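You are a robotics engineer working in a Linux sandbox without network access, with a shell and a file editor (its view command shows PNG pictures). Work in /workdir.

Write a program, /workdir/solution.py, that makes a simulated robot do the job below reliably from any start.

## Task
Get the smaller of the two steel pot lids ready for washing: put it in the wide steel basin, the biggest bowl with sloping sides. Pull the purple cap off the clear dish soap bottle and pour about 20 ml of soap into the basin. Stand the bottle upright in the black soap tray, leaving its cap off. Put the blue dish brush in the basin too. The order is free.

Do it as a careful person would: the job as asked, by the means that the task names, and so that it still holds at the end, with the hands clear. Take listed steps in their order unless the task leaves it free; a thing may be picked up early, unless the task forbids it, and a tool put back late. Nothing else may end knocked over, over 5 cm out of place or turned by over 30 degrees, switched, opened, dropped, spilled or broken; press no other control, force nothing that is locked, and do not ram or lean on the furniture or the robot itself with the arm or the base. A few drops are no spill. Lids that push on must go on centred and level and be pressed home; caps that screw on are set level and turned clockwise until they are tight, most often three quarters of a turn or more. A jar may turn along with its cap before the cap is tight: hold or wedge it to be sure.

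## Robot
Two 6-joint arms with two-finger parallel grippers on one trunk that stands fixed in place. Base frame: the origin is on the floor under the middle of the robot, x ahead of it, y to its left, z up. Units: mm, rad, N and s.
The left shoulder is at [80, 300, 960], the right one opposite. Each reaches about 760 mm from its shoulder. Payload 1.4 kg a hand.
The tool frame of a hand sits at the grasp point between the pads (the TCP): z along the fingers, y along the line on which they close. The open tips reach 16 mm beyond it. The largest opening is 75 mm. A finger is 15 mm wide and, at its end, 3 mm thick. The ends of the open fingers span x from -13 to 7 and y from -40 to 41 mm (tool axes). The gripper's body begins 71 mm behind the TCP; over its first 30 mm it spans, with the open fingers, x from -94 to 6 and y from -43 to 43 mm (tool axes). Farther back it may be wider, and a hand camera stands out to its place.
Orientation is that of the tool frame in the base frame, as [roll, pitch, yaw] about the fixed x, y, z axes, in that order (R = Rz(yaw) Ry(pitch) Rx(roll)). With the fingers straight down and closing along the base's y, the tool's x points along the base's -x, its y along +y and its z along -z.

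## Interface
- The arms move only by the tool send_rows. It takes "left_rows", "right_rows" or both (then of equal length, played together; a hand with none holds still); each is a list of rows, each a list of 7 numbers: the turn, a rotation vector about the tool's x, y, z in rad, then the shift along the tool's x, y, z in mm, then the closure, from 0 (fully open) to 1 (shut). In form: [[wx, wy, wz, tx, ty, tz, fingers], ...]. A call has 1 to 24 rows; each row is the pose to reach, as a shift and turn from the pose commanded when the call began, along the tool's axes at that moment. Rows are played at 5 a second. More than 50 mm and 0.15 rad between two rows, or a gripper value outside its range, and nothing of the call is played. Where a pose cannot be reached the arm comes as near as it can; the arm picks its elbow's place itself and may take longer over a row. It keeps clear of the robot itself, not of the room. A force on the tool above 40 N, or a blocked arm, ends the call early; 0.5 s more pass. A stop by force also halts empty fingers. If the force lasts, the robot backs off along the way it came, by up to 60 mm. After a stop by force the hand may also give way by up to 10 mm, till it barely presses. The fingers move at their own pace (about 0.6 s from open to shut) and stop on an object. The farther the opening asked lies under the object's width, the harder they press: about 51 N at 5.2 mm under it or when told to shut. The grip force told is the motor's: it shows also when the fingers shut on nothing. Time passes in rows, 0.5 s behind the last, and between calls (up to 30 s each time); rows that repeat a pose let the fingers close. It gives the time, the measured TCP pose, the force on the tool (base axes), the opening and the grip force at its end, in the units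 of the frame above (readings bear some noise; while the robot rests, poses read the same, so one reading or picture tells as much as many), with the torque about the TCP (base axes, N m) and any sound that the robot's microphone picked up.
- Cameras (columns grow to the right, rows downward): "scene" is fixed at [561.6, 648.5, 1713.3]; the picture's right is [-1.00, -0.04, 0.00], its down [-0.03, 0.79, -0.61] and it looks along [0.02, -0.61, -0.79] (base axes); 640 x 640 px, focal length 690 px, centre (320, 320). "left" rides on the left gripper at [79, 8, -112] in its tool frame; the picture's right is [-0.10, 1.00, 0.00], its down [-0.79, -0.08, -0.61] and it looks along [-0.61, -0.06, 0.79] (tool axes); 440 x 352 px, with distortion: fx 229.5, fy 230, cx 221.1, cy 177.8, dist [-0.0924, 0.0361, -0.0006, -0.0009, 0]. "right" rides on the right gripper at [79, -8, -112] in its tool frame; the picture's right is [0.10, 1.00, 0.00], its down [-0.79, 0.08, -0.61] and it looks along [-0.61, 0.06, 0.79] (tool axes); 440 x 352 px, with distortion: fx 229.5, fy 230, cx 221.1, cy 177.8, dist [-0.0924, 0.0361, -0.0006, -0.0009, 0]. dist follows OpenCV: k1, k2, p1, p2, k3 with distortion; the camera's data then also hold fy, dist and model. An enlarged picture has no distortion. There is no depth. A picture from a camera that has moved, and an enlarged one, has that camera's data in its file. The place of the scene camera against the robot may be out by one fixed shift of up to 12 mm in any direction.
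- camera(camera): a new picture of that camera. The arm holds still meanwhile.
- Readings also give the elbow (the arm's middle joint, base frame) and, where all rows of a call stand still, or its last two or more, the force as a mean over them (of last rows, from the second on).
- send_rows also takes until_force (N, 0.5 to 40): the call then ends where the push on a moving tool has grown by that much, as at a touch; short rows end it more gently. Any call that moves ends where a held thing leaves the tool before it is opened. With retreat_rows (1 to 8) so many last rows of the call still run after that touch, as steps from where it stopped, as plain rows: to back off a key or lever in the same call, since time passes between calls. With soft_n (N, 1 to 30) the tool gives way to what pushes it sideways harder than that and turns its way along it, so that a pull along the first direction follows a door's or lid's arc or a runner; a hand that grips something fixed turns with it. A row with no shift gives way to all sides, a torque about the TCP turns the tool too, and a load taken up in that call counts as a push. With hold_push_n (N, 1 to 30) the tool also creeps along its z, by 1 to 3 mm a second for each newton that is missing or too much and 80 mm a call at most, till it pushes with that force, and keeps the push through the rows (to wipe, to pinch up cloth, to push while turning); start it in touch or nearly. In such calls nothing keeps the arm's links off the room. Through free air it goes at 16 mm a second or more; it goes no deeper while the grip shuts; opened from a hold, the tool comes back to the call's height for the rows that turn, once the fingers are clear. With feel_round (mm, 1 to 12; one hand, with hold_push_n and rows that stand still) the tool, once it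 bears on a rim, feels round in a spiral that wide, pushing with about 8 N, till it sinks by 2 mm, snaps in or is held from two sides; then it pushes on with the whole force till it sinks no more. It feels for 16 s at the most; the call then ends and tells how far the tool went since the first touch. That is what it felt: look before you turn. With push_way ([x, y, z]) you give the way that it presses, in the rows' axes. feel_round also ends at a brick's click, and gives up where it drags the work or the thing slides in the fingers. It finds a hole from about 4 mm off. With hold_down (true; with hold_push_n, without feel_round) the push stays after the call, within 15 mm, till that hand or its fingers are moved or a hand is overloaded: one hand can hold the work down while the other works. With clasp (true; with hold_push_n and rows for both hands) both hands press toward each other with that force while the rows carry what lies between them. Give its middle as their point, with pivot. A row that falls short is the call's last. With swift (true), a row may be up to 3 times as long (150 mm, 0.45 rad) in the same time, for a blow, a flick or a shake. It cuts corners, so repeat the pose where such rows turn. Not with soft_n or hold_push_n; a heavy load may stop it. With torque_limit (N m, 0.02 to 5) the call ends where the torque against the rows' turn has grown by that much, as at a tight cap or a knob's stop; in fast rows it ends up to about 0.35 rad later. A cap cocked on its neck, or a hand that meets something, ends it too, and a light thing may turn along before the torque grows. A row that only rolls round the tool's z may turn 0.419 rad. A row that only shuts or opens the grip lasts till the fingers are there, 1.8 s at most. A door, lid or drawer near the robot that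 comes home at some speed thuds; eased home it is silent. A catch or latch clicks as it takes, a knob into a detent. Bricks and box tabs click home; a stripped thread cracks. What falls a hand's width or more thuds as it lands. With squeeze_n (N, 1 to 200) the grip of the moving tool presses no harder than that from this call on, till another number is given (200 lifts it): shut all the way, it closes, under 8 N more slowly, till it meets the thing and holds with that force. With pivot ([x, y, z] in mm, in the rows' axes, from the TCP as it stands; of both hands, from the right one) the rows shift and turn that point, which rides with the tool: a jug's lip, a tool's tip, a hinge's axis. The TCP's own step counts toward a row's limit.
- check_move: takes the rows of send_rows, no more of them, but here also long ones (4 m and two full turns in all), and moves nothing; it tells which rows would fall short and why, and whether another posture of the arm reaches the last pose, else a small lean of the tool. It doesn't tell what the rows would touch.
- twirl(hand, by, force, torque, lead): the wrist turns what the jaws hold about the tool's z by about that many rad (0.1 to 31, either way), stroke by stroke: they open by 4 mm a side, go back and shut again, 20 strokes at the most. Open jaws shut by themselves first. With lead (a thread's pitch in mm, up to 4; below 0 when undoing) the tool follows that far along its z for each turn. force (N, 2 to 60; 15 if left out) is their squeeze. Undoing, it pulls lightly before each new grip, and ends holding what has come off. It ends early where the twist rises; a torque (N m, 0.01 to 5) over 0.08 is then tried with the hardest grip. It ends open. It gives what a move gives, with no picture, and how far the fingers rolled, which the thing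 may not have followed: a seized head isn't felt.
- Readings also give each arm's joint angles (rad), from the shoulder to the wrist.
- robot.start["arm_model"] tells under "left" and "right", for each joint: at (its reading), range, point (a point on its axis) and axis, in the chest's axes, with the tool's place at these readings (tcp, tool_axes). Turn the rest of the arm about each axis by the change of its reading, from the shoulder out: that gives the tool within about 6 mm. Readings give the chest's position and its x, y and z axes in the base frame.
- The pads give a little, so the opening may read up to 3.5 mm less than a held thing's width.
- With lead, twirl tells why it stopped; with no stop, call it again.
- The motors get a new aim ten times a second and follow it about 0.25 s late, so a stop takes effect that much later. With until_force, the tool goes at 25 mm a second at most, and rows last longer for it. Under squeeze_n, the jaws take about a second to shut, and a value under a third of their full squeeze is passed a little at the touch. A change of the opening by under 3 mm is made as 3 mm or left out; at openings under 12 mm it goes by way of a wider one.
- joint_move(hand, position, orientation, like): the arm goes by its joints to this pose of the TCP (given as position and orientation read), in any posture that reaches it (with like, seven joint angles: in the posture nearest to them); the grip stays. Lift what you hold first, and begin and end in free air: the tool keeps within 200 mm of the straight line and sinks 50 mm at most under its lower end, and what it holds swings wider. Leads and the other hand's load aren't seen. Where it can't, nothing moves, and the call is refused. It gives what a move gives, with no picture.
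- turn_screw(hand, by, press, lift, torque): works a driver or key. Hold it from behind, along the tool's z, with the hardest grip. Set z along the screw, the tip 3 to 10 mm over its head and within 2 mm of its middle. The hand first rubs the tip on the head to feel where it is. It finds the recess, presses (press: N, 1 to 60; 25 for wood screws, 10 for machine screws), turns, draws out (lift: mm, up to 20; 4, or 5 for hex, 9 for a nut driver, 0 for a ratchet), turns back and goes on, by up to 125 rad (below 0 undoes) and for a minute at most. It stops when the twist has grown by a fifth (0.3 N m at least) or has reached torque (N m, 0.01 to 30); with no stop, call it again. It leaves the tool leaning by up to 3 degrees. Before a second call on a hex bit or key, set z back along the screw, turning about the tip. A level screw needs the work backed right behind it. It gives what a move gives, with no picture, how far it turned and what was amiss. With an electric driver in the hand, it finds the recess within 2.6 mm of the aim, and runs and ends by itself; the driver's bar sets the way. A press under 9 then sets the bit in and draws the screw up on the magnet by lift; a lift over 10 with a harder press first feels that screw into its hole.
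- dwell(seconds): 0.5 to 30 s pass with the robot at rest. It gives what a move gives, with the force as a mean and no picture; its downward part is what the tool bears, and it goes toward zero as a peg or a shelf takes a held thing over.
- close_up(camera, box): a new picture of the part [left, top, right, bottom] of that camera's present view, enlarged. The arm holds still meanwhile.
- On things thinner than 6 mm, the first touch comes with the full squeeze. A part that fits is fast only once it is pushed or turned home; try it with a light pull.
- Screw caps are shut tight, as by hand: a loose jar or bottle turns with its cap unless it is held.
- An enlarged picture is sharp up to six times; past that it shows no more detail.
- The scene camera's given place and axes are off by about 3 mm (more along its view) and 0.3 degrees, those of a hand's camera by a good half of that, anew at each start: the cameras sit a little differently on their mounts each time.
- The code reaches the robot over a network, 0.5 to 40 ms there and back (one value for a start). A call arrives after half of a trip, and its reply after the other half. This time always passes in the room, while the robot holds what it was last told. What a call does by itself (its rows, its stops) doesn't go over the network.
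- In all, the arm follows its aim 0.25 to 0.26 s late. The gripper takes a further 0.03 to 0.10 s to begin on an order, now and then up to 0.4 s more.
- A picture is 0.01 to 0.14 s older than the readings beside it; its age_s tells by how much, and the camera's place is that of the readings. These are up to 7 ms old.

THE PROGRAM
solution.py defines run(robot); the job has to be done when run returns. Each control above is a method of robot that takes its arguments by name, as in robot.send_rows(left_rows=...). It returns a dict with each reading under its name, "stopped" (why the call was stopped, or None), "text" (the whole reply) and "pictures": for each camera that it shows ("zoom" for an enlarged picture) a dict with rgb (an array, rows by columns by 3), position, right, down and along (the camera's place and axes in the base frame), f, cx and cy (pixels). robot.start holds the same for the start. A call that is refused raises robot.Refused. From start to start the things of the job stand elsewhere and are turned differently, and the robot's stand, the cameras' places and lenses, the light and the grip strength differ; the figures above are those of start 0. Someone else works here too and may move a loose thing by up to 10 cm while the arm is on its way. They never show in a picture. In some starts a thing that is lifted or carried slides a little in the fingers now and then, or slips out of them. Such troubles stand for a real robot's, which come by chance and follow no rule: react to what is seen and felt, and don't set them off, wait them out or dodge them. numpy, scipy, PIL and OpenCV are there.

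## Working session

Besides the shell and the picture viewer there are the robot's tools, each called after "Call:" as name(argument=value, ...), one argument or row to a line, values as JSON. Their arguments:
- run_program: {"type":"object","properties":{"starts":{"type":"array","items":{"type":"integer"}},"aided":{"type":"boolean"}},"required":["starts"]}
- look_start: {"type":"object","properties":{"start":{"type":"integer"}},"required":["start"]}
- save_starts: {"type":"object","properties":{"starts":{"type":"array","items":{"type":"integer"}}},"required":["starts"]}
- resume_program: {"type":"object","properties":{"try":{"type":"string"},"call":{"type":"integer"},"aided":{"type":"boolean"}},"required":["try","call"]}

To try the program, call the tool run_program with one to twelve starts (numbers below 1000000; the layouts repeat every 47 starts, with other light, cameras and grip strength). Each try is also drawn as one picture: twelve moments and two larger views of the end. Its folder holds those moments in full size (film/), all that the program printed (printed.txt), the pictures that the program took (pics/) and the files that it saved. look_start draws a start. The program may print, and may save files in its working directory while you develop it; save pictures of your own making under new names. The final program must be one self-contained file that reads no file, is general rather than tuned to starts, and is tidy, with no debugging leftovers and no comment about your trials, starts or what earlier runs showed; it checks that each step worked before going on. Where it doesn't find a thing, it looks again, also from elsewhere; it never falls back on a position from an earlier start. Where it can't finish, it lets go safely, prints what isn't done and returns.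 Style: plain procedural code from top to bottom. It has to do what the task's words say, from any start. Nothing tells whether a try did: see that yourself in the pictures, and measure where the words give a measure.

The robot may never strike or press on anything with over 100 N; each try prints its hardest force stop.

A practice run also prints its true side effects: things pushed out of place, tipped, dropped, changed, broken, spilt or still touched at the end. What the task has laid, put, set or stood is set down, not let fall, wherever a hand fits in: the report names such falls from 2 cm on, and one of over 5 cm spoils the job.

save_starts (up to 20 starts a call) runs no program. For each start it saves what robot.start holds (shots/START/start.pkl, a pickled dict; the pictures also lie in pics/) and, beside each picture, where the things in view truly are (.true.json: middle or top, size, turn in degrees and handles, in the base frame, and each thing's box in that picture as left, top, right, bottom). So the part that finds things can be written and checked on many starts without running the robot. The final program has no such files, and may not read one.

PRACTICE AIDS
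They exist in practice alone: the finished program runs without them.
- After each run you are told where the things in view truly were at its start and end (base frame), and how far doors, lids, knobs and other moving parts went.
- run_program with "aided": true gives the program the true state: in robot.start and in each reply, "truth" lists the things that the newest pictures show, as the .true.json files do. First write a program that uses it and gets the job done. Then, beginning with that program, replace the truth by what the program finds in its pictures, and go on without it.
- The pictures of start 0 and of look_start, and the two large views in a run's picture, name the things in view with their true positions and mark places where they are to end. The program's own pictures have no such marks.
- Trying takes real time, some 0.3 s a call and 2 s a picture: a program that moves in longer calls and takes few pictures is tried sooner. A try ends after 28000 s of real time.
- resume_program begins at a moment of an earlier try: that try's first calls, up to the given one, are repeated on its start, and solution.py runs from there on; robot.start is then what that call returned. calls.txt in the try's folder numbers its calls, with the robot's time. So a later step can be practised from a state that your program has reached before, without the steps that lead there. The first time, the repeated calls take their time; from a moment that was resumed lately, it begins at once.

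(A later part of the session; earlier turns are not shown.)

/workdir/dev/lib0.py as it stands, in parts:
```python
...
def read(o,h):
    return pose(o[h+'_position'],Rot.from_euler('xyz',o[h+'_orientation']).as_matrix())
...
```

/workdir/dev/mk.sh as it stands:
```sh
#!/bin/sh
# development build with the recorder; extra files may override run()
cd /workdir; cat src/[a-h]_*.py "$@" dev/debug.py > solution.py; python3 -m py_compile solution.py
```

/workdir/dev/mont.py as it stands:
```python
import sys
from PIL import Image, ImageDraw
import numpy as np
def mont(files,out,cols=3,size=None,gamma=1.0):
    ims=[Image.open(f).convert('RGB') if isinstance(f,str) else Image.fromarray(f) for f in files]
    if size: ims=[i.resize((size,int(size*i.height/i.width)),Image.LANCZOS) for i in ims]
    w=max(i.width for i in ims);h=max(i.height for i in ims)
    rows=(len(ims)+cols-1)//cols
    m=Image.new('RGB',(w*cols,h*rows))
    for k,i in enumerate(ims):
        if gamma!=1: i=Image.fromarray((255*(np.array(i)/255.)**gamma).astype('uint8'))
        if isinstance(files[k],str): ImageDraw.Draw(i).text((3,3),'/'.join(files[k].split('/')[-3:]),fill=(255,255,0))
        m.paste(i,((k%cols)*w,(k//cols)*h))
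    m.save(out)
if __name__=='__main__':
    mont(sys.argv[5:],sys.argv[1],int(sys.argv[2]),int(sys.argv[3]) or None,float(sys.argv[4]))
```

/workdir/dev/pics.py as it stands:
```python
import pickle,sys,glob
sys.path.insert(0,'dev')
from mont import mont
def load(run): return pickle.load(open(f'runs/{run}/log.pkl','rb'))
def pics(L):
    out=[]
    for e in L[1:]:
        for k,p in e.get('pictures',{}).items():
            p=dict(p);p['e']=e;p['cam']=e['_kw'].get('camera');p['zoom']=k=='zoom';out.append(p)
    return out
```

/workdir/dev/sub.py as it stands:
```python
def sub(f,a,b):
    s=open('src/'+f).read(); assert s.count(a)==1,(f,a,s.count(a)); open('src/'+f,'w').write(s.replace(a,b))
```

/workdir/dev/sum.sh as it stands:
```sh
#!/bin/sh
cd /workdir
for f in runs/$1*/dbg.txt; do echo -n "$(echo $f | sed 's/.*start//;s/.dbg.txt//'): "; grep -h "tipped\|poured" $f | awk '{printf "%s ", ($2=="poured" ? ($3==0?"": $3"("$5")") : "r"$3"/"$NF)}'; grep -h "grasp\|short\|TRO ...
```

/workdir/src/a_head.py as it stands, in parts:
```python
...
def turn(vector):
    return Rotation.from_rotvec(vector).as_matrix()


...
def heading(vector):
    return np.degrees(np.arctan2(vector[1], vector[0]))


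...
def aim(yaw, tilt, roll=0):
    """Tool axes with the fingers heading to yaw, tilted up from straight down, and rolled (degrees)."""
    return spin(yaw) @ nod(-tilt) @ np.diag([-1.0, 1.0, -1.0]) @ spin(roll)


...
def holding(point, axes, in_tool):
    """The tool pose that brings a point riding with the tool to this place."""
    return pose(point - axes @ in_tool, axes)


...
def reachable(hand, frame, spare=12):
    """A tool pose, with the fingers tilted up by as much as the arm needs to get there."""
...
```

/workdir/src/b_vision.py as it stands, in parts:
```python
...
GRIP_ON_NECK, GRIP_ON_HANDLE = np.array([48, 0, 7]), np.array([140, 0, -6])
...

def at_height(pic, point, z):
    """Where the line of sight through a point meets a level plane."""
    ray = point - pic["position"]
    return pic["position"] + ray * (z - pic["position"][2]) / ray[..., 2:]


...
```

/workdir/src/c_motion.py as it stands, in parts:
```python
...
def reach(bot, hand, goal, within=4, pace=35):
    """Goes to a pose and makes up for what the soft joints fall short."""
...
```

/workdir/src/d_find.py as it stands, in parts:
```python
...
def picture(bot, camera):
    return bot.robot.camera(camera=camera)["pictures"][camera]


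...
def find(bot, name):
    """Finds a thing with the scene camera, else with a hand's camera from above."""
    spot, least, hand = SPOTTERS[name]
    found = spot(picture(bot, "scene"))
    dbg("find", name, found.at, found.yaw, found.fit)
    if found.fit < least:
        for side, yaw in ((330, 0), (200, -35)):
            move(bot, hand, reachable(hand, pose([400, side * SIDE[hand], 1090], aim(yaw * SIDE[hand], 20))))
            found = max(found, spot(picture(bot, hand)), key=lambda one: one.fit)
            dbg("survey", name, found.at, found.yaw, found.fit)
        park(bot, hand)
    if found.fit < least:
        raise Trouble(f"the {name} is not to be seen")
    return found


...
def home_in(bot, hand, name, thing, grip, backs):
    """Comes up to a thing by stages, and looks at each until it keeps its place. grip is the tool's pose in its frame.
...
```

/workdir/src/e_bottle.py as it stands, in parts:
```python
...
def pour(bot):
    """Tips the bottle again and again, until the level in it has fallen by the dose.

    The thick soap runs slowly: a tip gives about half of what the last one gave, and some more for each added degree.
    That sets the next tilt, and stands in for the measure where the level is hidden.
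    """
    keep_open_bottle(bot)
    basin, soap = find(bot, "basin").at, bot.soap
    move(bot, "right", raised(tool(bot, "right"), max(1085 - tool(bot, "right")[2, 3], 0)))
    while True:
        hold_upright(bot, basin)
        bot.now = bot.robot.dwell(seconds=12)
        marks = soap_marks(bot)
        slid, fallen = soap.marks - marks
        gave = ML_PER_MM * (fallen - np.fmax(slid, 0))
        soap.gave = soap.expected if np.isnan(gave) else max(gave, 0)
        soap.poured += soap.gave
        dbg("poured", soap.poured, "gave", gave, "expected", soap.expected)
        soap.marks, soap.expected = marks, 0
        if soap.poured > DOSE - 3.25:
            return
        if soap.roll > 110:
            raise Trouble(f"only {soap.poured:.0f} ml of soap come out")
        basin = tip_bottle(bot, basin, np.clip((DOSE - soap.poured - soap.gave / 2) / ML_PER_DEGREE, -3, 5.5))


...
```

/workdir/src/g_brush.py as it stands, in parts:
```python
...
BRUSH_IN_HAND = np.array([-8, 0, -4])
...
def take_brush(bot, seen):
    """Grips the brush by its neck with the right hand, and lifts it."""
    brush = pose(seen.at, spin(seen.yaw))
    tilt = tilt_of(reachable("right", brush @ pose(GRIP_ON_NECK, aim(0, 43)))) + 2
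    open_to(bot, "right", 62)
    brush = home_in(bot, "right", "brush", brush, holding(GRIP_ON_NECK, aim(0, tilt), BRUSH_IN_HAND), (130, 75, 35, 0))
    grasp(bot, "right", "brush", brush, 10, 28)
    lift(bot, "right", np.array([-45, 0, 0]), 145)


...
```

View /workdir/view/a.png

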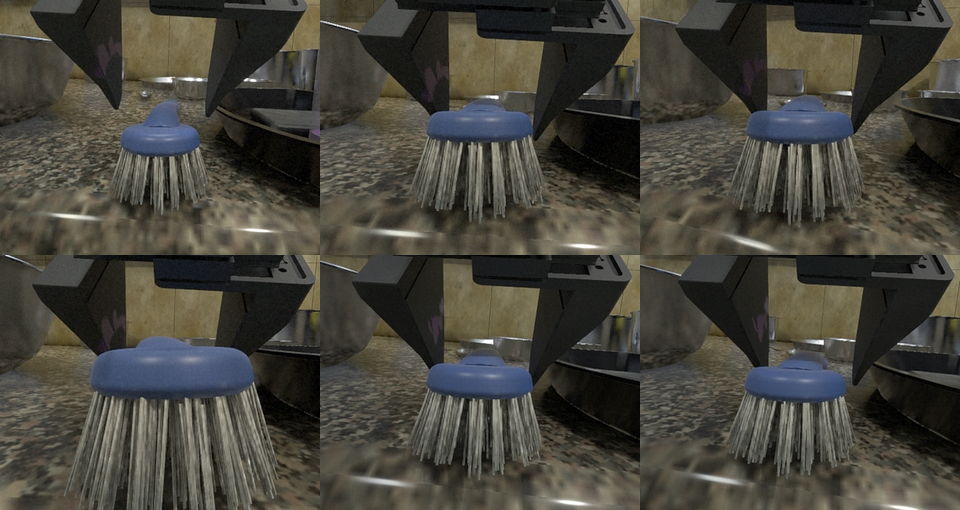

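```bash
cd /workdir && python3 - <<'E'
import sys;sys.path.insert(0,'dev')
from sub import sub
sub('g_brush.py','''    brush = home_in(bot, "right", "brush", brush, holding(GRIP_ON_NECK, aim(0, tilt), BRUSH_IN_HAND), (130, 75, 35, 0))
''','''    grip = holding(GRIP_ON_NECK, aim(0, tilt), BRUSH_IN_HAND)
    brush = home_in(bot, "right", "brush", brush, grip, (130, 75, 35))
    reach(bot, "right", reachable("right", brush @ grip, 3), 3, 12)
''')
sub('g_brush.py','np.array([-45, 0, 0])','np.array([-45, -15, 0])')
sub('h_run.py','roll=93','roll=90')
sub('e_bottle.py','soap.roll > 110','soap.roll > 112')
E
cat > dev/surveytest.py <<'E'
import sys,glob,time;sys.path.insert(0,'dev')
from pics import *
import numpy as np
exec(open('src/a_head.py').read());exec(open('src/b_vision.py').read())
np.set_printoptions(precision=0,suppress=True,linewidth=200)
def pitched(pic, degrees):
    axes = turn(np.radians(degrees) * np.asarray(pic["right"]))
    return {**pic, "down": axes @ pic["down"], "along": axes @ pic["along"]}
name={'lid':'small steel lid','basin':'steel basin'}[sys.argv[1]];spot=globals()['spot_'+sys.argv[1]]
for d in sorted(sum((glob.glob(f'runs/{r}*/log.pkl') for r in sys.argv[2:]),[])):
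    L=load(d.split('/')[1]);k=0
    for p in pics(L):
        if p['cam']=='left' and not p['zoom'] and k<3:
            T=[t for e in L[:p['e']['_n']+1] for t in e.get('truth',[]) if t['name']==name]
            if not T: continue
            k+=1;c=np.array(T[-1]['centre']);t0=time.time()
            print(d.split('/')[1],p['e']['_n'],c[:2],*['%s %.2f'%((f.at-c)[:2],f.fit) for f in (spot(pitched(p,a)) for a in (-6,-3,0,3,6))],sep=' | ',flush=True)
print(time.time()-t0)
E
python3 dev/surveytest.py lid 032 033 034 044_start23 045_start23
```

```text
034_start14 | 12 | [682. 385.] | [80. -1.] 0.56 | [23. -4.] 0.59 | [-24.  -5.] 0.51 | [-65.  -7.] 0.36 | [  -6. -350.] 0.37
034_start14 | 14 | [682. 385.] | [ 41. -18.] 0.47 | [  9. -13.] 0.50 | [-19.  -7.] 0.51 | [-44.  -1.] 0.46 | [-67.   5.] 0.38
034_start16 | 15 | [741. 401.] | [153.   8.] 0.39 | [79.  3.] 0.46 | [13. -1.] 0.46 | [-42.  -5.] 0.39 | [  -9. -409.] 0.32
034_start16 | 17 | [741. 401.] | [ 96. -16.] 0.34 | [ 40. -16.] 0.29 | [11. -9.] 0.43 | [-23.  -4.] 0.43 | [-53.   1.] 0.39
044_start23 | 120 | [748. 238.] | [ 51. -20.] 0.52 | [-11.  -7.] 0.50 | [-55.   2.] 0.42 | [-95.   7.] 0.29 | [-130.   15.] 0.26
044_start23 | 122 | [748. 238.] | [ 53. -28.] 0.53 | [  2. -13.] 0.56 | [-41.   0.] 0.50 | [-79.  12.] 0.37 | [-87.  22.] 0.32
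044_start23 | 137 | [748. 238.] | [ 51. -16.] 0.54 | [-11.  -3.] 0.51 | [-57.   6.] 0.42 | [-95.  14.] 0.33 | [-128.   19.] 0.28
045_start23 | 171 | [698. 297.] | [49. -9.] 0.49 | [-5. -3.] 0.49 | [-53.   1.] 0.40 | [ 124. -394.] 0.25 | [-62. 349.] 0.24
045_start23 | 173 | [698. 297.] | [ 43. -20.] 0.58 | [  5. -11.] 0.61 | [-29.  -2.] 0.56 | [-60.   6.] 0.44 | [-88.  12.] 0.34
2.0187251567840576
```

```bash
cd /workdir && python3 - <<'E'
import sys;sys.path.insert(0,'dev')
from sub import sub
sub('d_find.py','''            found = max(found, spot(picture(bot, hand)), key=lambda one: one.fit)
''','''            pic = picture(bot, hand)
            found = max(found, *(spot(pitched(pic, error)) for error in (-4, 0, 4)), key=lambda one: one.fit)
''')
sub('d_find.py','''    """Finds a thing with the scene camera, else with a hand's camera from above."""''','''    """Finds a thing with the scene camera, else from above with a hand's camera, whose pitch is known only roughly."""''')
sub('b_vision.py','''def at_height(''','''def pitched(pic, degrees):
    axes = turn(np.radians(degrees) * np.asarray(pic["right"]))
    return {**pic, "down": axes @ pic["down"], "along": axes @ pic["along"]}


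def at_height(''')
E
dev/mk.sh
```

```text
(no output)
```

Call:
run_program(
  starts=[32,33,34,35,36,37,38,39],
  aided=true,
)

```text
start 32: the program ran to its end; ended at 382 s after 248 calls; force stops 0; side effects: brush on the floor; picture: runs/046_start32/film.png
truly, at the start (base frame, mm): small steel lid middle [673.0, 438.0, 887.0], turned 127.0 degrees; steel basin middle [690.0, 160.0, 905.0], turned -180.0 degrees; dish soap bottle middle [650.0, -20.0, 942.0], turned 180.0 degrees; black soap tray top [670.0, -220.0, 863.0], turned 180.0 degrees; dish brush middle [670.0, -80.0, 880.0], turned -180.0 degrees; soap tray middle [675.0, -219.0, 877.0], turned 180.0 degrees; scouring pad middle [696.0, -229.0, 870.0]; kitchen scale tare button middle [614.0, 725.0, 879.0], slid to -0.0 (shut 0.0, open 2.0); bottle cap middle [650.0, -20.0, 1015.0], turned 180.0 degrees
truly, at the end (base frame, mm): small steel lid middle [689.0, 164.0, 895.0], turned 104.0 degrees; steel basin middle [692.0, 164.0, 905.0], turned -178.0 degrees; dish soap bottle middle [623.0, -248.0, 945.0], turned -147.0 degrees; black soap tray top [670.0, -220.0, 863.0], turned -180.0 degrees; dish brush middle [41.0, -425.0, 20.0], turned 85.0 degrees; soap tray middle [675.0, -220.0, 877.0], turned -180.0 degrees; scouring pad middle [696.0, -229.0, 870.0]; bottle cap middle [649.0, 555.0, 872.0], turned 5.0 degrees
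truly, parts that move: kitchen scale tare button slides from 0 (shut) to 2 (open) mm: -0 at the start, -0 to -0 on the way, -0 at the end; top drawer slides from 0 (shut) to 515 (open) mm: -0 at the start, -0 to -0 on the way, -0 at the end; second drawer slides from 0 (shut) to 515 (open) mm: 0 at the start, 0 to 0 on the way, 0 at the end; right low cupboard door turns from 0 (shut) to 108 (open) degrees: 0 at the start, 0 to 0 on the way, 0 at the end; kettle switch turns from 0 (shut) to 14 (open) degrees: 0 at the start, 0 to 0 on the way, 0 at the end
  [215] STOP stopped in row 1 (left hand): the held thing left the tool; the commanded pose is now the measured one
brush_to_basin: stopped in row 1 (left hand): the held thing left the tool; the commanded pose is now the measured one
brush_to_basin: the brush is not to be seen
brush_to_basin: the brush is not to be seen
brush_to_basin: the brush is not to be seen
brush_to_basin: the brush is not to be seen
Not done: put the brush in the basin

start 33: the program ran to its end; ended at 280 s after 213 calls; force stops 0; side effects: dish soap was dropped, not set down; picture: runs/046_start33/film.png
truly, at the start (base frame, mm): small steel lid middle [657.0, 422.0, 887.0], turned -110.0 degrees; steel basin middle [690.0, 60.0, 905.0], turned -180.0 degrees; dish soap bottle middle [708.0, -114.0, 942.0], turned -167.0 degrees; black soap tray top [670.0, -320.0, 863.0], turned 180.0 degrees; dish brush middle [670.0, -180.0, 880.0], turned -180.0 degrees; soap tray middle [675.0, -319.0, 877.0], turned 180.0 degrees; kitchen scale tare button middle [614.0, 625.0, 879.0], slid to -0.0 (shut 0.0, open 2.0); scouring pad middle [696.0, -329.0, 870.0]; bottle cap middle [708.0, -114.0, 1015.0], turned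 -167.0 degrees; kitchen scale middle [700.0, 680.0, 869.0], turned -90.0 degrees
truly, at the end (base frame, mm): small steel lid middle [711.0, 65.0, 895.0], turned -136.0 degrees; steel basin middle [713.0, 62.0, 905.0], turned -166.0 degrees; dish soap bottle middle [706.0, -92.0, 942.0], turned -178.0 degrees; black soap tray top [670.0, -320.0, 863.0], turned 180.0 degrees; dish brush middle [670.0, -180.0, 880.0], turned -180.0 degrees; soap tray middle [675.0, -319.0, 877.0], turned 180.0 degrees; scouring pad middle [696.0, -329.0, 870.0]; kitchen scale tare button middle [614.0, 625.0, 879.0], slid to -0.0 (shut 0.0, open 2.0); bottle cap middle [704.0, -66.0, 1011.0], turned -178.0 degrees
truly, parts that move: kitchen scale tare button slides from 0 (shut) to 2 (open) mm: -0 at the start, -0 to -0 on the way, -0 at the end; top drawer slides from 0 (shut) to 515 (open) mm: -0 at the start, -0 to -0 on the way, -0 at the end; second drawer slides from 0 (shut) to 515 (open) mm: 0 at the start, 0 to 0 on the way, 0 at the end; kettle switch turns from 0 (shut) to 14 (open) degrees: 0 at the start, 0 to 0 on the way, 0 at the end
pull_cap: the bottle is not between the fingers
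pull_cap: the bottle has slipped
  [97] STOP stopped in row 5 (right hand): the held thing left the tool; the commanded pose is now the measured one
pull_cap: stopped in row 5 (right hand): the held thing left the tool; the commanded pose is now the measured one
pull_cap: the cap is not where it was
pull_cap: the cap is not where it was
  [166] STOP stopped in row 5 (left hand): the held thing left the tool; the commanded pose is now the measured one
lid_to_basin: stopped in row 5 (left hand): the held thing left the tool; the commanded pose is now the measured one
Not done: take the cap off
Not done: pour the soap
Not done: stand the bottle in the tray
Not done: put the brush in the basin

start 34: the program ran to its end; ended at 393 s after 243 calls; force stops 0; side effects: none; picture: runs/046_start34/film.png
truly, at the start (base frame, mm): small steel lid middle [621.0, 442.0, 887.0], turned -87.0 degrees; steel basin middle [690.0, 110.0, 905.0], turned -180.0 degrees; dish soap bottle middle [650.0, -70.0, 942.0], turned 180.0 degrees; black soap tray top [670.0, -270.0, 863.0], turned 180.0 degrees; dish brush middle [670.0, -130.0, 880.0], turned -180.0 degrees; soap tray middle [675.0, -269.0, 877.0], turned 180.0 degrees; scouring pad middle [696.0, -279.0, 870.0]; kitchen scale tare button middle [614.0, 675.0, 879.0], slid to -0.0 (shut 0.0, open 2.0); bottle cap middle [650.0, -70.0, 1015.0], turned 180.0 degrees; kitchen scale middle [700.0, 730.0, 869.0], turned -90.0 degrees
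truly, at the end (base frame, mm): small steel lid middle [688.0, 111.0, 895.0], turned -119.0 degrees; steel basin middle [692.0, 110.0, 905.0], turned 179.0 degrees; dish soap bottle middle [618.0, -289.0, 945.0], turned -149.0 degrees; black soap tray top [670.0, -270.0, 863.0], turned -180.0 degrees; dish brush middle [666.0, 153.0, 934.0], turned -15.0 degrees; bottle cap middle [634.0, 302.0, 872.0], turned -25.0 degrees; soap tray middle [675.0, -269.0, 877.0], turned -180.0 degrees; scouring pad middle [696.0, -279.0, 870.0]
truly, parts that move: kitchen scale tare button slides from 0 (shut) to 2 (open) mm: -0 at the start, -0 to -0 on the way, -0 at the end; top drawer slides from 0 (shut) to 515 (open) mm: -0 at the start, -0 to -0 on the way, -0 at the end; second drawer slides from 0 (shut) to 515 (open) mm: 0 at the start, 0 to 0 on the way, 0 at the end; right low cupboard door turns from 0 (shut) to 108 (open) degrees: 0 at the start, 0 to 0 on the way, 0 at the end; kettle switch turns from 0 (shut) to 14 (open) degrees: 0 at the start, 0 to 0 on the way, 0 at the end

start 35: the program ran to its end; ended at 313 s after 202 calls; force stops 0; side effects: none; picture: runs/046_start35/film.png
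truly, at the start (base frame, mm): small steel lid middle [680.0, 432.0, 887.0], turned 114.0 degrees; steel basin middle [755.0, 154.0, 905.0], turned 83.0 degrees; dish soap bottle middle [655.0, -43.0, 942.0], turned 10.0 degrees; black soap tray top [720.0, -270.0, 863.0], turned 180.0 degrees; dish brush middle [720.0, -130.0, 880.0], turned -180.0 degrees; soap tray middle [725.0, -269.0, 877.0], turned 180.0 degrees; scouring pad middle [746.0, -279.0, 870.0]; kitchen scale tare button middle [664.0, 675.0, 879.0], slid to -0.0 (shut 0.0, open 2.0); bottle cap middle [655.0, -43.0, 1015.0], turned 10.0 degrees
truly, at the end (base frame, mm): small steel lid middle [760.0, 157.0, 895.0], turned 89.0 degrees; steel basin middle [761.0, 154.0, 905.0], turned 84.0 degrees; dish soap bottle middle [670.0, -289.0, 945.0], turned 32.0 degrees; black soap tray top [720.0, -270.0, 863.0], turned 180.0 degrees; dish brush middle [729.0, 206.0, 937.0], turned -8.0 degrees; soap tray middle [725.0, -269.0, 877.0], turned 180.0 degrees; scouring pad middle [746.0, -279.0, 870.0]
truly, parts that move: kitchen scale tare button slides from 0 (shut) to 2 (open) mm: -0 at the start, -0 to -0 on the way, -0 at the end; top drawer slides from 0 (shut) to 515 (open) mm: -0 at the start, -0 to -0 on the way, -0 at the end; kettle switch turns from 0 (shut) to 14 (open) degrees: 0 at the start, 0 to 0 on the way, 0 at the end; right low cupboard door turns from 0 (shut) to 108 (open) degrees: 0 at the start, 0 to 0 on the way, 0 at the end; second drawer slides from 0 (shut) to 515 (open) mm: 0 at the start, 0 to 0 on the way, 0 at the end

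start 36: the program ran to its end; ended at 332 s after 215 calls; force stops 0; side effects: none; picture: runs/046_start36/film.png
truly, at the start (base frame, mm): small steel lid middle [699.0, 364.0, 887.0], turned -164.0 degrees; steel basin middle [690.0, 110.0, 905.0], turned -180.0 degrees; dish soap bottle middle [650.0, -70.0, 942.0], turned -180.0 degrees; black soap tray top [670.0, -270.0, 863.0], turned 180.0 degrees; dish brush middle [670.0, -130.0, 880.0], turned -180.0 degrees; soap tray middle [675.0, -269.0, 877.0], turned 180.0 degrees; scouring pad middle [696.0, -279.0, 870.0]; bottle cap middle [650.0, -70.0, 1015.0], turned -180.0 degrees; kitchen scale tare button middle [614.0, 675.0, 879.0], slid to -0.0 (shut 0.0, open 2.0)
truly, at the end (base frame, mm): small steel lid middle [685.0, 110.0, 895.0], turned 173.0 degrees; steel basin middle [690.0, 110.0, 905.0], turned 180.0 degrees; dish soap bottle middle [634.0, -305.0, 945.0], turned -147.0 degrees; black soap tray top [670.0, -270.0, 863.0], turned -180.0 degrees; dish brush middle [663.0, 150.0, 933.0], turned -15.0 degrees; bottle cap middle [626.0, 488.0, 872.0], turned -7.0 degrees; soap tray middle [675.0, -269.0, 877.0], turned -180.0 degrees; scouring pad middle [702.0, -278.0, 870.0]
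truly, parts that move: kitchen scale tare button slides from 0 (shut) to 2 (open) mm: -0 at the start, -0 to -0 on the way, -0 at the end; top drawer slides from 0 (shut) to 515 (open) mm: -0 at the start, -0 to -0 on the way, -0 at the end; second drawer slides from 0 (shut) to 515 (open) mm: 0 at the start, 0 to 0 on the way, 0 at the end; right low cupboard door turns from 0 (shut) to 108 (open) degrees: 0 at the start, 0 to 0 on the way, 0 at the end

start 37: the program ran to its end; ended at 438 s after 303 calls; force stops 0; side effects: none; picture: runs/046_start37/film.png
truly, at the start (base frame, mm): small steel lid middle [785.0, 397.0, 887.0], turned -107.0 degrees; steel basin middle [740.0, 110.0, 905.0], turned -180.0 degrees; dish soap bottle middle [700.0, -70.0, 942.0], turned 180.0 degrees; black soap tray top [720.0, -270.0, 863.0], turned 180.0 degrees; dish brush middle [720.0, -130.0, 880.0], turned -180.0 degrees; soap tray middle [725.0, -269.0, 877.0], turned 180.0 degrees; scouring pad middle [746.0, -279.0, 870.0]; bottle cap middle [700.0, -70.0, 1015.0], turned 180.0 degrees
truly, at the end (base frame, mm): small steel lid middle [736.0, 112.0, 895.0], turned -124.0 degrees; steel basin middle [739.0, 110.0, 905.0], turned -179.0 degrees; dish soap bottle middle [669.0, -285.0, 945.0], turned -148.0 degrees; black soap tray top [720.0, -270.0, 863.0], turned -180.0 degrees; dish brush middle [714.0, 154.0, 934.0], turned -16.0 degrees; bottle cap middle [667.0, 497.0, 872.0], turned -10.0 degrees; soap tray middle [725.0, -270.0, 877.0], turned -180.0 degrees; scouring pad middle [746.0, -279.0, 870.0]
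truly, parts that move: top drawer slides from 0 (shut) to 515 (open) mm: -0 at the start, -0 to -0 on the way, -0 at the end; second drawer slides from 0 (shut) to 515 (open) mm: 0 at the start, 0 to 0 on the way, 0 at the end; kitchen scale tare button slides from 0 (shut) to 2 (open) mm: -0 at the start, -0 to -0 on the way, -0 at the end; kettle switch turns from 0 (shut) to 14 (open) degrees: 0 at the start, 0 to 0 on the way, 0 at the end; right low cupboard door turns from 0 (shut) to 108 (open) degrees: 0 at the start, 0 to 0 on the way, 0 at the end
pull_cap: the bottle has slipped
pull_cap: the bottle has slipped

start 38: the program ran to its end; ended at 387 s after 230 calls; force stops 0; side effects: none; picture: runs/046_start38/film.png
truly, at the start (base frame, mm): small steel lid middle [691.0, 456.0, 887.0], turned 90.0 degrees; steel basin middle [712.0, 102.0, 905.0], turned -2.0 degrees; dish soap bottle middle [700.0, -70.0, 942.0], turned 180.0 degrees; black soap tray top [720.0, -270.0, 863.0], turned 180.0 degrees; dish brush middle [720.0, -130.0, 880.0], turned -180.0 degrees; soap tray middle [725.0, -269.0, 877.0], turned 180.0 degrees; scouring pad middle [746.0, -279.0, 870.0]; bottle cap middle [700.0, -70.0, 1015.0], turned 180.0 degrees
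truly, at the end (base frame, mm): small steel lid middle [711.0, 101.0, 895.0], turned 59.0 degrees; steel basin middle [715.0, 101.0, 905.0], turned -2.0 degrees; dish soap bottle middle [670.0, -282.0, 945.0], turned -151.0 degrees; black soap tray top [720.0, -270.0, 863.0], turned -180.0 degrees; dish brush middle [687.0, 150.0, 934.0], turned -13.0 degrees; bottle cap middle [652.0, 291.0, 872.0], turned -25.0 degrees; soap tray middle [725.0, -269.0, 877.0], turned -180.0 degrees; scouring pad middle [746.0, -279.0, 870.0]
truly, parts that move: top drawer slides from 0 (shut) to 515 (open) mm: -0 at the start, -0 to -0 on the way, -0 at the end; second drawer slides from 0 (shut) to 515 (open) mm: 0 at the start, 0 to 0 on the way, 0 at the end; right low cupboard door turns from 0 (shut) to 108 (open) degrees: 0 at the start, 0 to 0 on the way, 0 at the end; kettle switch turns from 0 (shut) to 14 (open) degrees: 0 at the start, 0 to 0 on the way, 0 at the end

start 39: the program ran to its end; ended at 364 s after 230 calls; force stops 0; side effects: none; picture: runs/046_start39/film.png
truly, at the start (base frame, mm): small steel lid middle [603.0, 368.0, 887.0], turned 19.0 degrees; steel basin middle [640.0, 110.0, 905.0], turned -180.0 degrees; dish soap bottle middle [600.0, -70.0, 942.0], turned 180.0 degrees; dish brush middle [620.0, -130.0, 880.0], turned -180.0 degrees; soap tray middle [625.0, -269.0, 877.0], turned 180.0 degrees; scouring pad middle [646.0, -279.0, 870.0]; bottle cap middle [600.0, -70.0, 1015.0], turned 180.0 degrees; kitchen scale middle [650.0, 730.0, 869.0], turned -90.0 degrees; steel tumbler middle [810.0, -400.0, 911.0], turned 180.0 degrees; top drawer middle [779.0, -145.0, 724.0], slid to -0.0 (shut 0.0,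 open 515.0)
truly, at the end (base frame, mm): small steel lid middle [637.0, 108.0, 895.0], turned -6.0 degrees; steel basin middle [641.0, 109.0, 905.0], turned -180.0 degrees; dish soap bottle middle [562.0, -284.0, 945.0], turned -152.0 degrees; black soap tray top [620.0, -270.0, 863.0], turned 180.0 degrees; dish brush middle [617.0, 143.0, 932.0], turned -18.0 degrees; soap tray middle [625.0, -269.0, 877.0], turned 180.0 degrees; scouring pad middle [646.0, -279.0, 870.0]; bottle cap middle [576.0, 522.0, 872.0], turned -4.0 degrees
truly, parts that move: top drawer slides from 0 (shut) to 515 (open) mm: -0 at the start, -0 to -0 on the way, -0 at the end; second drawer slides from 0 (shut) to 515 (open) mm: 0 at the start, 0 to 0 on the way, 0 at the end; right low cupboard door turns from 0 (shut) to 108 (open) degrees: 0 at the start, 0 to 0 on the way, 0 at the end
```

```bash
cd /workdir; dev/sum.sh 046; cat > dev/tr.py <<'E'
import sys;sys.path.insert(0,'dev')
from pics import *
import numpy as np
exec(open('src/a_head.py').read())
L=load(sys.argv[1]);h=sys.argv[4];name={"lid": "small steel lid", "bottle": "dish soap bottle", "brush": "dish brush", "cap": "bottle cap", "basin": "steel basin"}[sys.argv[5]]
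f=lambda v:' '.join('%.0f'%x for x in v)
for e in L[int(sys.argv[2]):int(sys.argv[3])]:
    if e['_call']!='send_rows' or h+'_rows' not in e['_kw'] and len(sys.argv)<7: continue
    z=Rotation.from_euler('xyz',e[h+'_orientation']).as_matrix()[:,2]
    t=next((t for t in e.get('truth',[]) if t['name']==name),None)
    print(e['_n'],'/'.join(x[:9] for x in e['_from'][-4:-1]),f(e[h+'_position']),'y%.0f t%.0f w%.0f'%(heading(z),np.degrees(np.arccos(-z[2])),e[h+'_gripper_width']),'|',t and f(t['centre'])+' y%.0f t%s'%(t['yaw'],t.get('tilt')),'STOP' if e.get('stopped') else '')
E
sed -n '/grasp brush/,/TROUBLE/p' runs/046_start32/dbg.txt | cut -c1-110 | head -12;  python3 dev/tr.py 046_start32 192 218 left brush; python3 dev/tr.py 046_start32 190 218 right brush
```

```text
32:  r95.5/99) 8.93(8.93) r97.57/101) 14.18(5.25) r98.57/101) 20.48(6.3) bo41.1 bo25.5 li39.6 short:ri7.18 br15.5 br31.8 TROUBLE:brstopped TROUBLE:brthe TROUBLE:brthe TROUBLE:brthe TROUBLE:brthe 
33: bo41.2 short:le5.74 bo0.0 TROUBLE:puthe TROUBLE:puthe bo40.9 TROUBLE:pustopped TROUBLE:puthe TROUBLE:puthe li38.9 TROUBLE:listopped li38.9 short:le9.52 
34:  r95.5/95) 0.53(0.53) r101.0/99) 7.35(6.83) r103.89/102) 15.23(7.88) r104.15/102) 22.05(6.83) bo41.2 bo25.2 short:ri8.86 short:le3.03 li39.2 br15.2 br22.4 
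35:  r95.5/101) 11.55(11.55) r96.34/101) 22.05(10.5) bo41.7 bo25.4 short:ri4.54 li38.6 br15.6 br23.8 
36:  r95.5/98) 7.35(7.35) r98.3/101) 18.9(11.55) bo40.2 bo25.4 short:ri4.2 li39.7 br15.7 br23.0 
37:  r95.5/97) 3.68(3.68) r100.03/102) 17.32(13.65) bo41.0 short:le2.59 TROUBLE:puthe TROUBLE:puthe bo41.0 bo25.5 short:ri14.48 short:ri7.05 short:ri4.55 drag:ti47.0 li39.5 short:ri7.25 br16.5 br23.8 
38:  r95.5/93)  r101.0/99) 6.83(6.83) r104.05/101) 14.7(7.88) r104.48/102) 21.52(6.83) short:ri5.91 bo41.2 bo25.4 short:ri7.29 short:ri7.19 li38.9 br15.9 br25.2 
39:  r95.5/95)  r101.0/100) 9.97(9.97) r102.57/102) 23.1(13.12) bo41.2 bo25.5 short:ri9.4 li39.3 br15.9 br22.3 
[185] grasp brush 15.5
[193] sight handle [439.7  25.8 905. ] [  5.6 -10.9 -38.5] [-0. -4. -0.] 0.69
[195] sight handle [434.5  20.4 910.9] [-5.2 -5.4  5.9] [ 0.  8. -3.] 0.71
[197] sight handle [429.2  11.9 913.1] [-5.3 -8.5  2.2] [0. 4. 0.] 0.66
[201] sight handle [411.6   4.4 912.5] [-17.6  -7.5  -0.6] [-0. -4. -9.] 0.8
[204] sight handle [406.2   1.2 893.9] [ -5.4  -3.1 -18.6] [-0. -8. -3.] 0.68
[206] sight handle [397.   -0.9 887.8] [-9.2 -2.2 -6.1] [-0. -4. -9.] 0.63
[209] sight handle [376.7   6.9 871.4] [-20.3   7.8 -16.4] [-0. -8. -9.] 0.56
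[214] grasp brush 31.8
[215] TROUBLE brush_to_basin stopped in row 1 (left hand): the held thing left the tool; the commanded pose is
192 home_in/reach/move 432 139 983 y-90 t63 w66 | 437 -21 919 y-89 t10 
194 home_in/reach/move 441 119 958 y-90 t60 w66 | 437 -21 919 y-89 t10 
196 home_in/reach/move 440 84 928 y-93 t66 w66 | 436 -21 919 y-89 t10 
198 home_in/reach/move 428 39 909 y-93 t71 w66 | 436 -21 918 y-89 t10 
199 home_in/reach/move 428 40 909 y-94 t71 w66 | 436 -21 918 y-89 t10 
200 home_in/reach/move 431 38 914 y-93 t71 w66 | 436 -21 918 y-89 t10 
202 home_in/reach/move 417 32 924 y-101 t68 w66 | 436 -21 918 y-89 t10 
203 home_in/reach/move 417 30 916 y-102 t67 w66 | 436 -21 918 y-89 t10 
205 home_in/reach/move 413 27 901 y-104 t59 w66 | 436 -21 918 y-89 t10 
207 home_in/reach/move 414 24 897 y-113 t54 w66 | 434 -21 917 y-89 t10 
208 home_in/reach/move 412 22 897 y-113 t54 w66 | 433 -22 917 y-88 t10 
210 pass_brus/reach/move 389 8 869 y-122 t47 w66 | 411 -26 908 y-87 t15 
211 pass_brus/reach/move 382 7 865 y-123 t47 w66 | 406 -25 907 y-86 t16 
212 pass_brus/reach/move 378 8 863 y-124 t47 w66 | 403 -24 907 y-86 t16 
213 brush_to_/pass_brus/grasp 375 8 861 y-124 t47 w40 | 393 -17 907 y-87 t19 
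214 brush_to_/pass_brus/grasp 373 9 861 y-124 t48 w32 | 391 -13 907 y-88 t20 
190 brush_to_/pass_brus/move 434 -61 951 y90 t50 w16 | 437 -21 920 y-89 t10 
215 brush_to_/pass_brus/open_to 424 -57 947 y92 t51 w70 | 54 -428 23 y82 t3 STOP
216 attempt/recover/open_to 424 -57 947 y92 t51 w75 | 41 -425 20 y85 t4 
217 park/reach/move 424 -77 1042 y92 t51 w75 | 41 -425 20 y85 t4 
```

```bash
cd /workdir && grep -v "find basin\|find lid" runs/046_start33/dbg.txt | cut -c1-100 | sed -n '1,/lid/p' | head -52; python3 dev/tr.py 046_start33 15 100 right bottle | grep -v "home_in\|park\|lower"
```

```text
[9] find cap [ 721.7 -102.1 1015. ] 0 0.92
[12] sight cap [ 718.9 -106.8 1022.9] [-2.8 -4.7  7.9] [ 3. -0. -0.] 0.78
[13] turn [ 0.8 11.  24.1] ([708.0, -114.0, 942.0], -167.0, 0)
[16] sight cap [ 712.2 -111.  1031.6] [-6.7 -4.2  8.7] [0. 0. 0.] 0.7
[18] sight cap [ 710.6 -114.  1030. ] [-1.6 -3.  -1.6] [0. 0. 0.] 0.66
[21] grasp bottle 41.2
[22] offset [-0. -0.  0.] 0.39
[30] sight cap [ 439.   -29.6 1017.2] [ -2.  -16.8 -29.4] [0. 0. 0.] 0.85
[32] sight cap [ 440.1  -31.  1017.1] [ 1.1 -1.4 -0.2] [0. 0. 0.] 0.77
[35] sight cap [ 442.2  -34.9 1014.9] [ 2.1 -3.9 -2.2] [0. 0. 0.] 0.71
[39] short left 5.74
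[41] grasp bottle 0.0
[41] TROUBLE pull_cap the bottle is not between the fingers
[52] sight cap [ 441.4  -48.7 1005.6] [ -0.5 -35.7 -40.2] [ 3. -0. -0.] 0.75
[54] sight cap [ 444.1  -51.2 1005.3] [ 2.8 -2.5 -0.3] [0. 0. 0.] 0.62
[58] sight cap [446.  -66.5 991.4] [  1.8 -15.2 -13.9] [-3. -0. -0.] 0.62
[59] TROUBLE pull_cap the bottle has slipped
[73] lower 68.7 [ 0.   7.7 10.8  7.9  5.2  5.9  4.9  0.7  0.3]
[75] down bottle ([713.0, -112.0, 945.0], -167.0, 13)
[82] find cap [ 746.1  -99.9 1015. ] 0 0.92
[85] sight cap [ 742.4 -104.7 1027.2] [-3.7 -4.8 12.2] [ 3. -0. -0.] 0.78
[86] turn [ 0.8  8.  24.1] ([732.0, -112.0, 942.0], -168.0, 0)
[88] sight cap [ 742.6 -110.4 1032.1] [ 0.2 -5.7  4.9] [0. 0. 0.] 0.69
[91] sight cap [ 738.7 -111.6 1031.6] [-3.8 -1.2 -0.5] [ 3. -0. -0.] 0.6
[94] grasp bottle 40.9
[95] offset [-0. -0.  0.] 0.26
[97] TROUBLE pull_cap stopped in row 5 (right hand): the held thing left the tool; the commanded pos
[103] find cap [ 712.   -49.2 1015. ] 0 0.76
[106] sight cap [ 746.8  -52.1 1013.8] [34.8 -2.9 -1.2] [-9.  0.  0.] 0.5
[108] sight cap [ 708.9  -57.9 1018.7] [-37.8  -5.9   4.9] [-9. -0.  0.] 0.73
[110] sight cap [ 711.4  -57.3 1015.9] [ 2.5  0.7 -2.8] [-3.  0. -0.] 0.77
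[111] turn [  0.2 -71.   35.7] ([706.0, -91.0, 942.0], -177.0, 21)
[113] sight cap [ 728.5  -54.3 1034.3] [17.   3.  18.3] [-9.  0. -0.] 0.38
[114] sight cap [ 731.9  -53.7 1035.4] [20.5  3.6 19.5] [-9.  0. -0.] 0.42
[114] TROUBLE pull_cap the cap is not where it was
[121] find cap [ 711.7  -49.  1015. ] 0 0.76
[124] sight cap [ 747.6  -51.2 1018.9] [35.9 -2.2  3.9] [-9.  0.  0.] 0.51
[126] sight cap [ 746.2  -56.1 1014.3] [-1.4 -4.9 -4.6] [-9. -0.  0.] 0.64
[127] turn [  0.2 -30.   11.9] ([706.0, -91.0, 942.0], -177.0, 21)
[131] sight cap [ 763.8  -97.1 1041.3] [ 17.6 -41.   27. ] [-9. -0. -0.] 0.59
[133] sight cap [ 754.6  -79.6 1036.7] [-9.2 17.6 -4.7] [-9.  0.  0.] 0.62
[135] sight cap [ 757.7  -79.9 1033.1] [ 3.2 -0.4 -3.5] [0. 0. 0.] 0.69
[138] sight cap [ 801.3  -67.7 1112.6] [43.6 12.3 79.5] [3. 0. 0.] 0.42
[139] sight cap [ 795.8  -74.4 1110.7] [38.1  5.5 77.5] [ 9. -0. -0.] 0.4
[139] TROUBLE pull_cap the cap is not where it was
[149] sight lid [675.5 425.1 892.3] [ 11.2  -9.8 -15.7] [0. 0. 0.] 0.71
19 grip_bott/reach/move 703 -114 973 y11 t72 w75 | 708 -114 942 y-167 t0 
20 take_capp/grip_bott/grasp 703 -114 972 y11 t72 w41 | 708 -113 942 y-167 t1 
21 take_capp/grip_bott/grasp 704 -114 972 y11 t72 w41 | 708 -113 942 y-167 t1 
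23 lift_bott/lift/move 694 -120 1008 y11 t69 w36 | 693 -119 960 y-170 t2 
24 lift_bott/lift/move 654 -133 1102 y11 t73 w36 | 655 -132 1053 y-170 t5 
25 attempt/pull_cap/move 439 -64 1070 y45 t71 w36 | 441 -69 1023 y-137 t3 
26 pull_cap/reach/move 437 -18 996 y80 t72 w36 | 439 -20 951 y-101 t5 
27 pull_cap/reach/move 438 -20 988 y80 t72 w36 | 440 -22 943 y-101 t5 
49 pull_cap/reach/move 439 -20 988 y80 t71 w35 | 442 -21 940 y-101 t13 
64 recover/put_back/move 699 -110 1123 y12 t76 w35 | 705 -110 1071 y-168 t16 
65 set_down/reach/move 706 -111 1044 y11 t71 w31 | 707 -111 988 y-167 t12 
74 set_down/shift/move 710 -112 1001 y11 t73 w31 | 713 -112 945 y-167 t13 
76 put_back/set_down/open_to 710 -112 1001 y11 t73 w57 | 732 -112 942 y-168 t0 
83 pull_cap/take_capp/open_to 348 -321 1038 y-0 t41 w75 | 732 -112 942 y-168 t0 
92 grip_bott/reach/move 732 -111 974 y9 t72 w75 | 732 -112 942 y-168 t0 
93 take_capp/grip_bott/grasp 732 -111 975 y9 t72 w41 | 732 -110 942 y-168 t1 
94 take_capp/grip_bott/grasp 733 -111 975 y9 t72 w41 | 732 -110 942 y-168 t1 
96 lift_bott/lift/move 724 -115 1006 y9 t69 w41 | 722 -114 972 y-168 t3 
97 lift_bott/lift/move 694 -126 1093 y9 t74 w0 | 706 -91 942 y-177 t21 STOP
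98 attempt/recover/open_to 693 -125 1093 y9 t74 w30 | 706 -91 942 y-177 t21 
```

```bash
cd /workdir && python3 dev/tr.py 046_start33 29 43 left cap; python3 dev/tr.py 046_start37 22 48 right bottle all | cut -c1-100 | grep -v lower; python3 - <<'E'
import sys;sys.path.insert(0,'dev')
from pics import *
P={p['e']['_n']:p for p in pics(load('046_start33'))}
Q={p['e']['_n']:p for p in pics(load('046_start32'))}
mont([P[n]['rgb'][::-1,::-1] for n in (30,35,106)]+[Q[n]['rgb'][::-1,::-1] for n in (193,197,201)],'view/a.png',3,330,0.7)
E
```

```text
29 home_in/reach/move 430 64 1118 y-79 t48 w44 | 441 -28 1017 y-101 t5 
31 home_in/reach/move 427 41 1082 y-81 t48 w44 | 441 -28 1017 y-101 t5 
33 home_in/reach/move 433 1 1059 y-80 t49 w44 | 441 -28 1017 y-101 t5 
34 home_in/reach/move 434 1 1049 y-79 t48 w44 | 441 -28 1017 y-101 t5 
36 pull_cap/reach/move 444 -20 1028 y-78 t48 w44 | 449 -44 1003 y-104 t4 
37 pull_cap/reach/move 447 -25 1021 y-78 t47 w44 | 452 -49 996 y-105 t4 
38 pull_cap/reach/move 447 -28 1019 y-78 t47 w44 | 452 -52 994 y-106 t4 
39 pull_cap/reach/move 446 -30 1018 y-79 t47 w44 | 452 -53 993 y-106 t5 
40 attempt/pull_cap/grasp 443 -39 1018 y-81 t49 w0 | 449 -59 990 y-106 t10 
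41 attempt/pull_cap/grasp 443 -39 1018 y-81 t49 w0 | 449 -59 990 y-106 t10 
42 attempt/recover/open_to 453 -35 1019 y-78 t49 w30 | 445 -56 991 y-104 t11 
22 home_in/reach/move 653 -64 1007 y6 t72 w75 | 700 -70 942 y180 t0 
24 grip_bott/reach/move 688 -65 989 y6 t72 w75 | 700 -70 942 y180 t0 
25 take_capp/grip_bott/grasp 688 -66 989 y6 t72 w41 | 700 -70 942 y-180 t0 
26 take_capp/grip_bott/grasp 688 -66 989 y6 t72 w41 | 700 -70 942 y-180 t0 
28 lift_bott/lift/move 678 -70 1022 y5 t69 w35 | 688 -74 955 y179 t1 
29 lift_bott/lift/move 635 -87 1118 y6 t72 w35 | 650 -91 1051 y179 t3 
30 attempt/pull_cap/move 441 -62 1072 y44 t71 w35 | 456 -65 1006 y-141 t2 
31 pull_cap/reach/move 439 -19 998 y79 t72 w35 | 450 -14 939 y-105 t5 
32 pull_cap/reach/move 440 -21 989 y80 t71 w35 | 449 -17 930 y-105 t4 
33 attempt/pull_cap/open_to 440 -21 989 y80 t71 w35 | 449 -17 930 y-105 t4 
34 home_in/reach/move 440 -21 989 y80 t71 w35 | 450 -18 931 y-105 t4 
36 home_in/reach/move 440 -21 989 y80 t71 w35 | 450 -18 931 y-105 t4 
38 home_in/reach/move 441 -21 989 y80 t71 w35 | 450 -18 931 y-105 t4 
40 pull_cap/reach/move 443 -27 986 y79 t71 w35 | 453 -26 927 y-106 t4 
41 pull_cap/reach/move 444 -31 982 y78 t70 w35 | 454 -31 923 y-107 t4 
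42 pull_cap/reach/move 444 -32 981 y78 t70 w35 | 454 -33 922 y-107 t4 
43 pull_cap/reach/move 444 -32 981 y78 t70 w35 | 454 -33 922 y-107 t4 
44 attempt/pull_cap/grasp 444 -30 981 y78 t70 w34 | 453 -29 922 y-106 t7 
45 attempt/recover/open_to 439 -28 981 y80 t70 w34 | 447 -26 922 y-105 t8 
46 park/reach/move 438 -22 987 y81 t71 w34 | 448 -19 927 y-103 t9 
47 park/reach/move 438 -22 987 y81 t71 w34 | 448 -19 927 y-103 t9 
```

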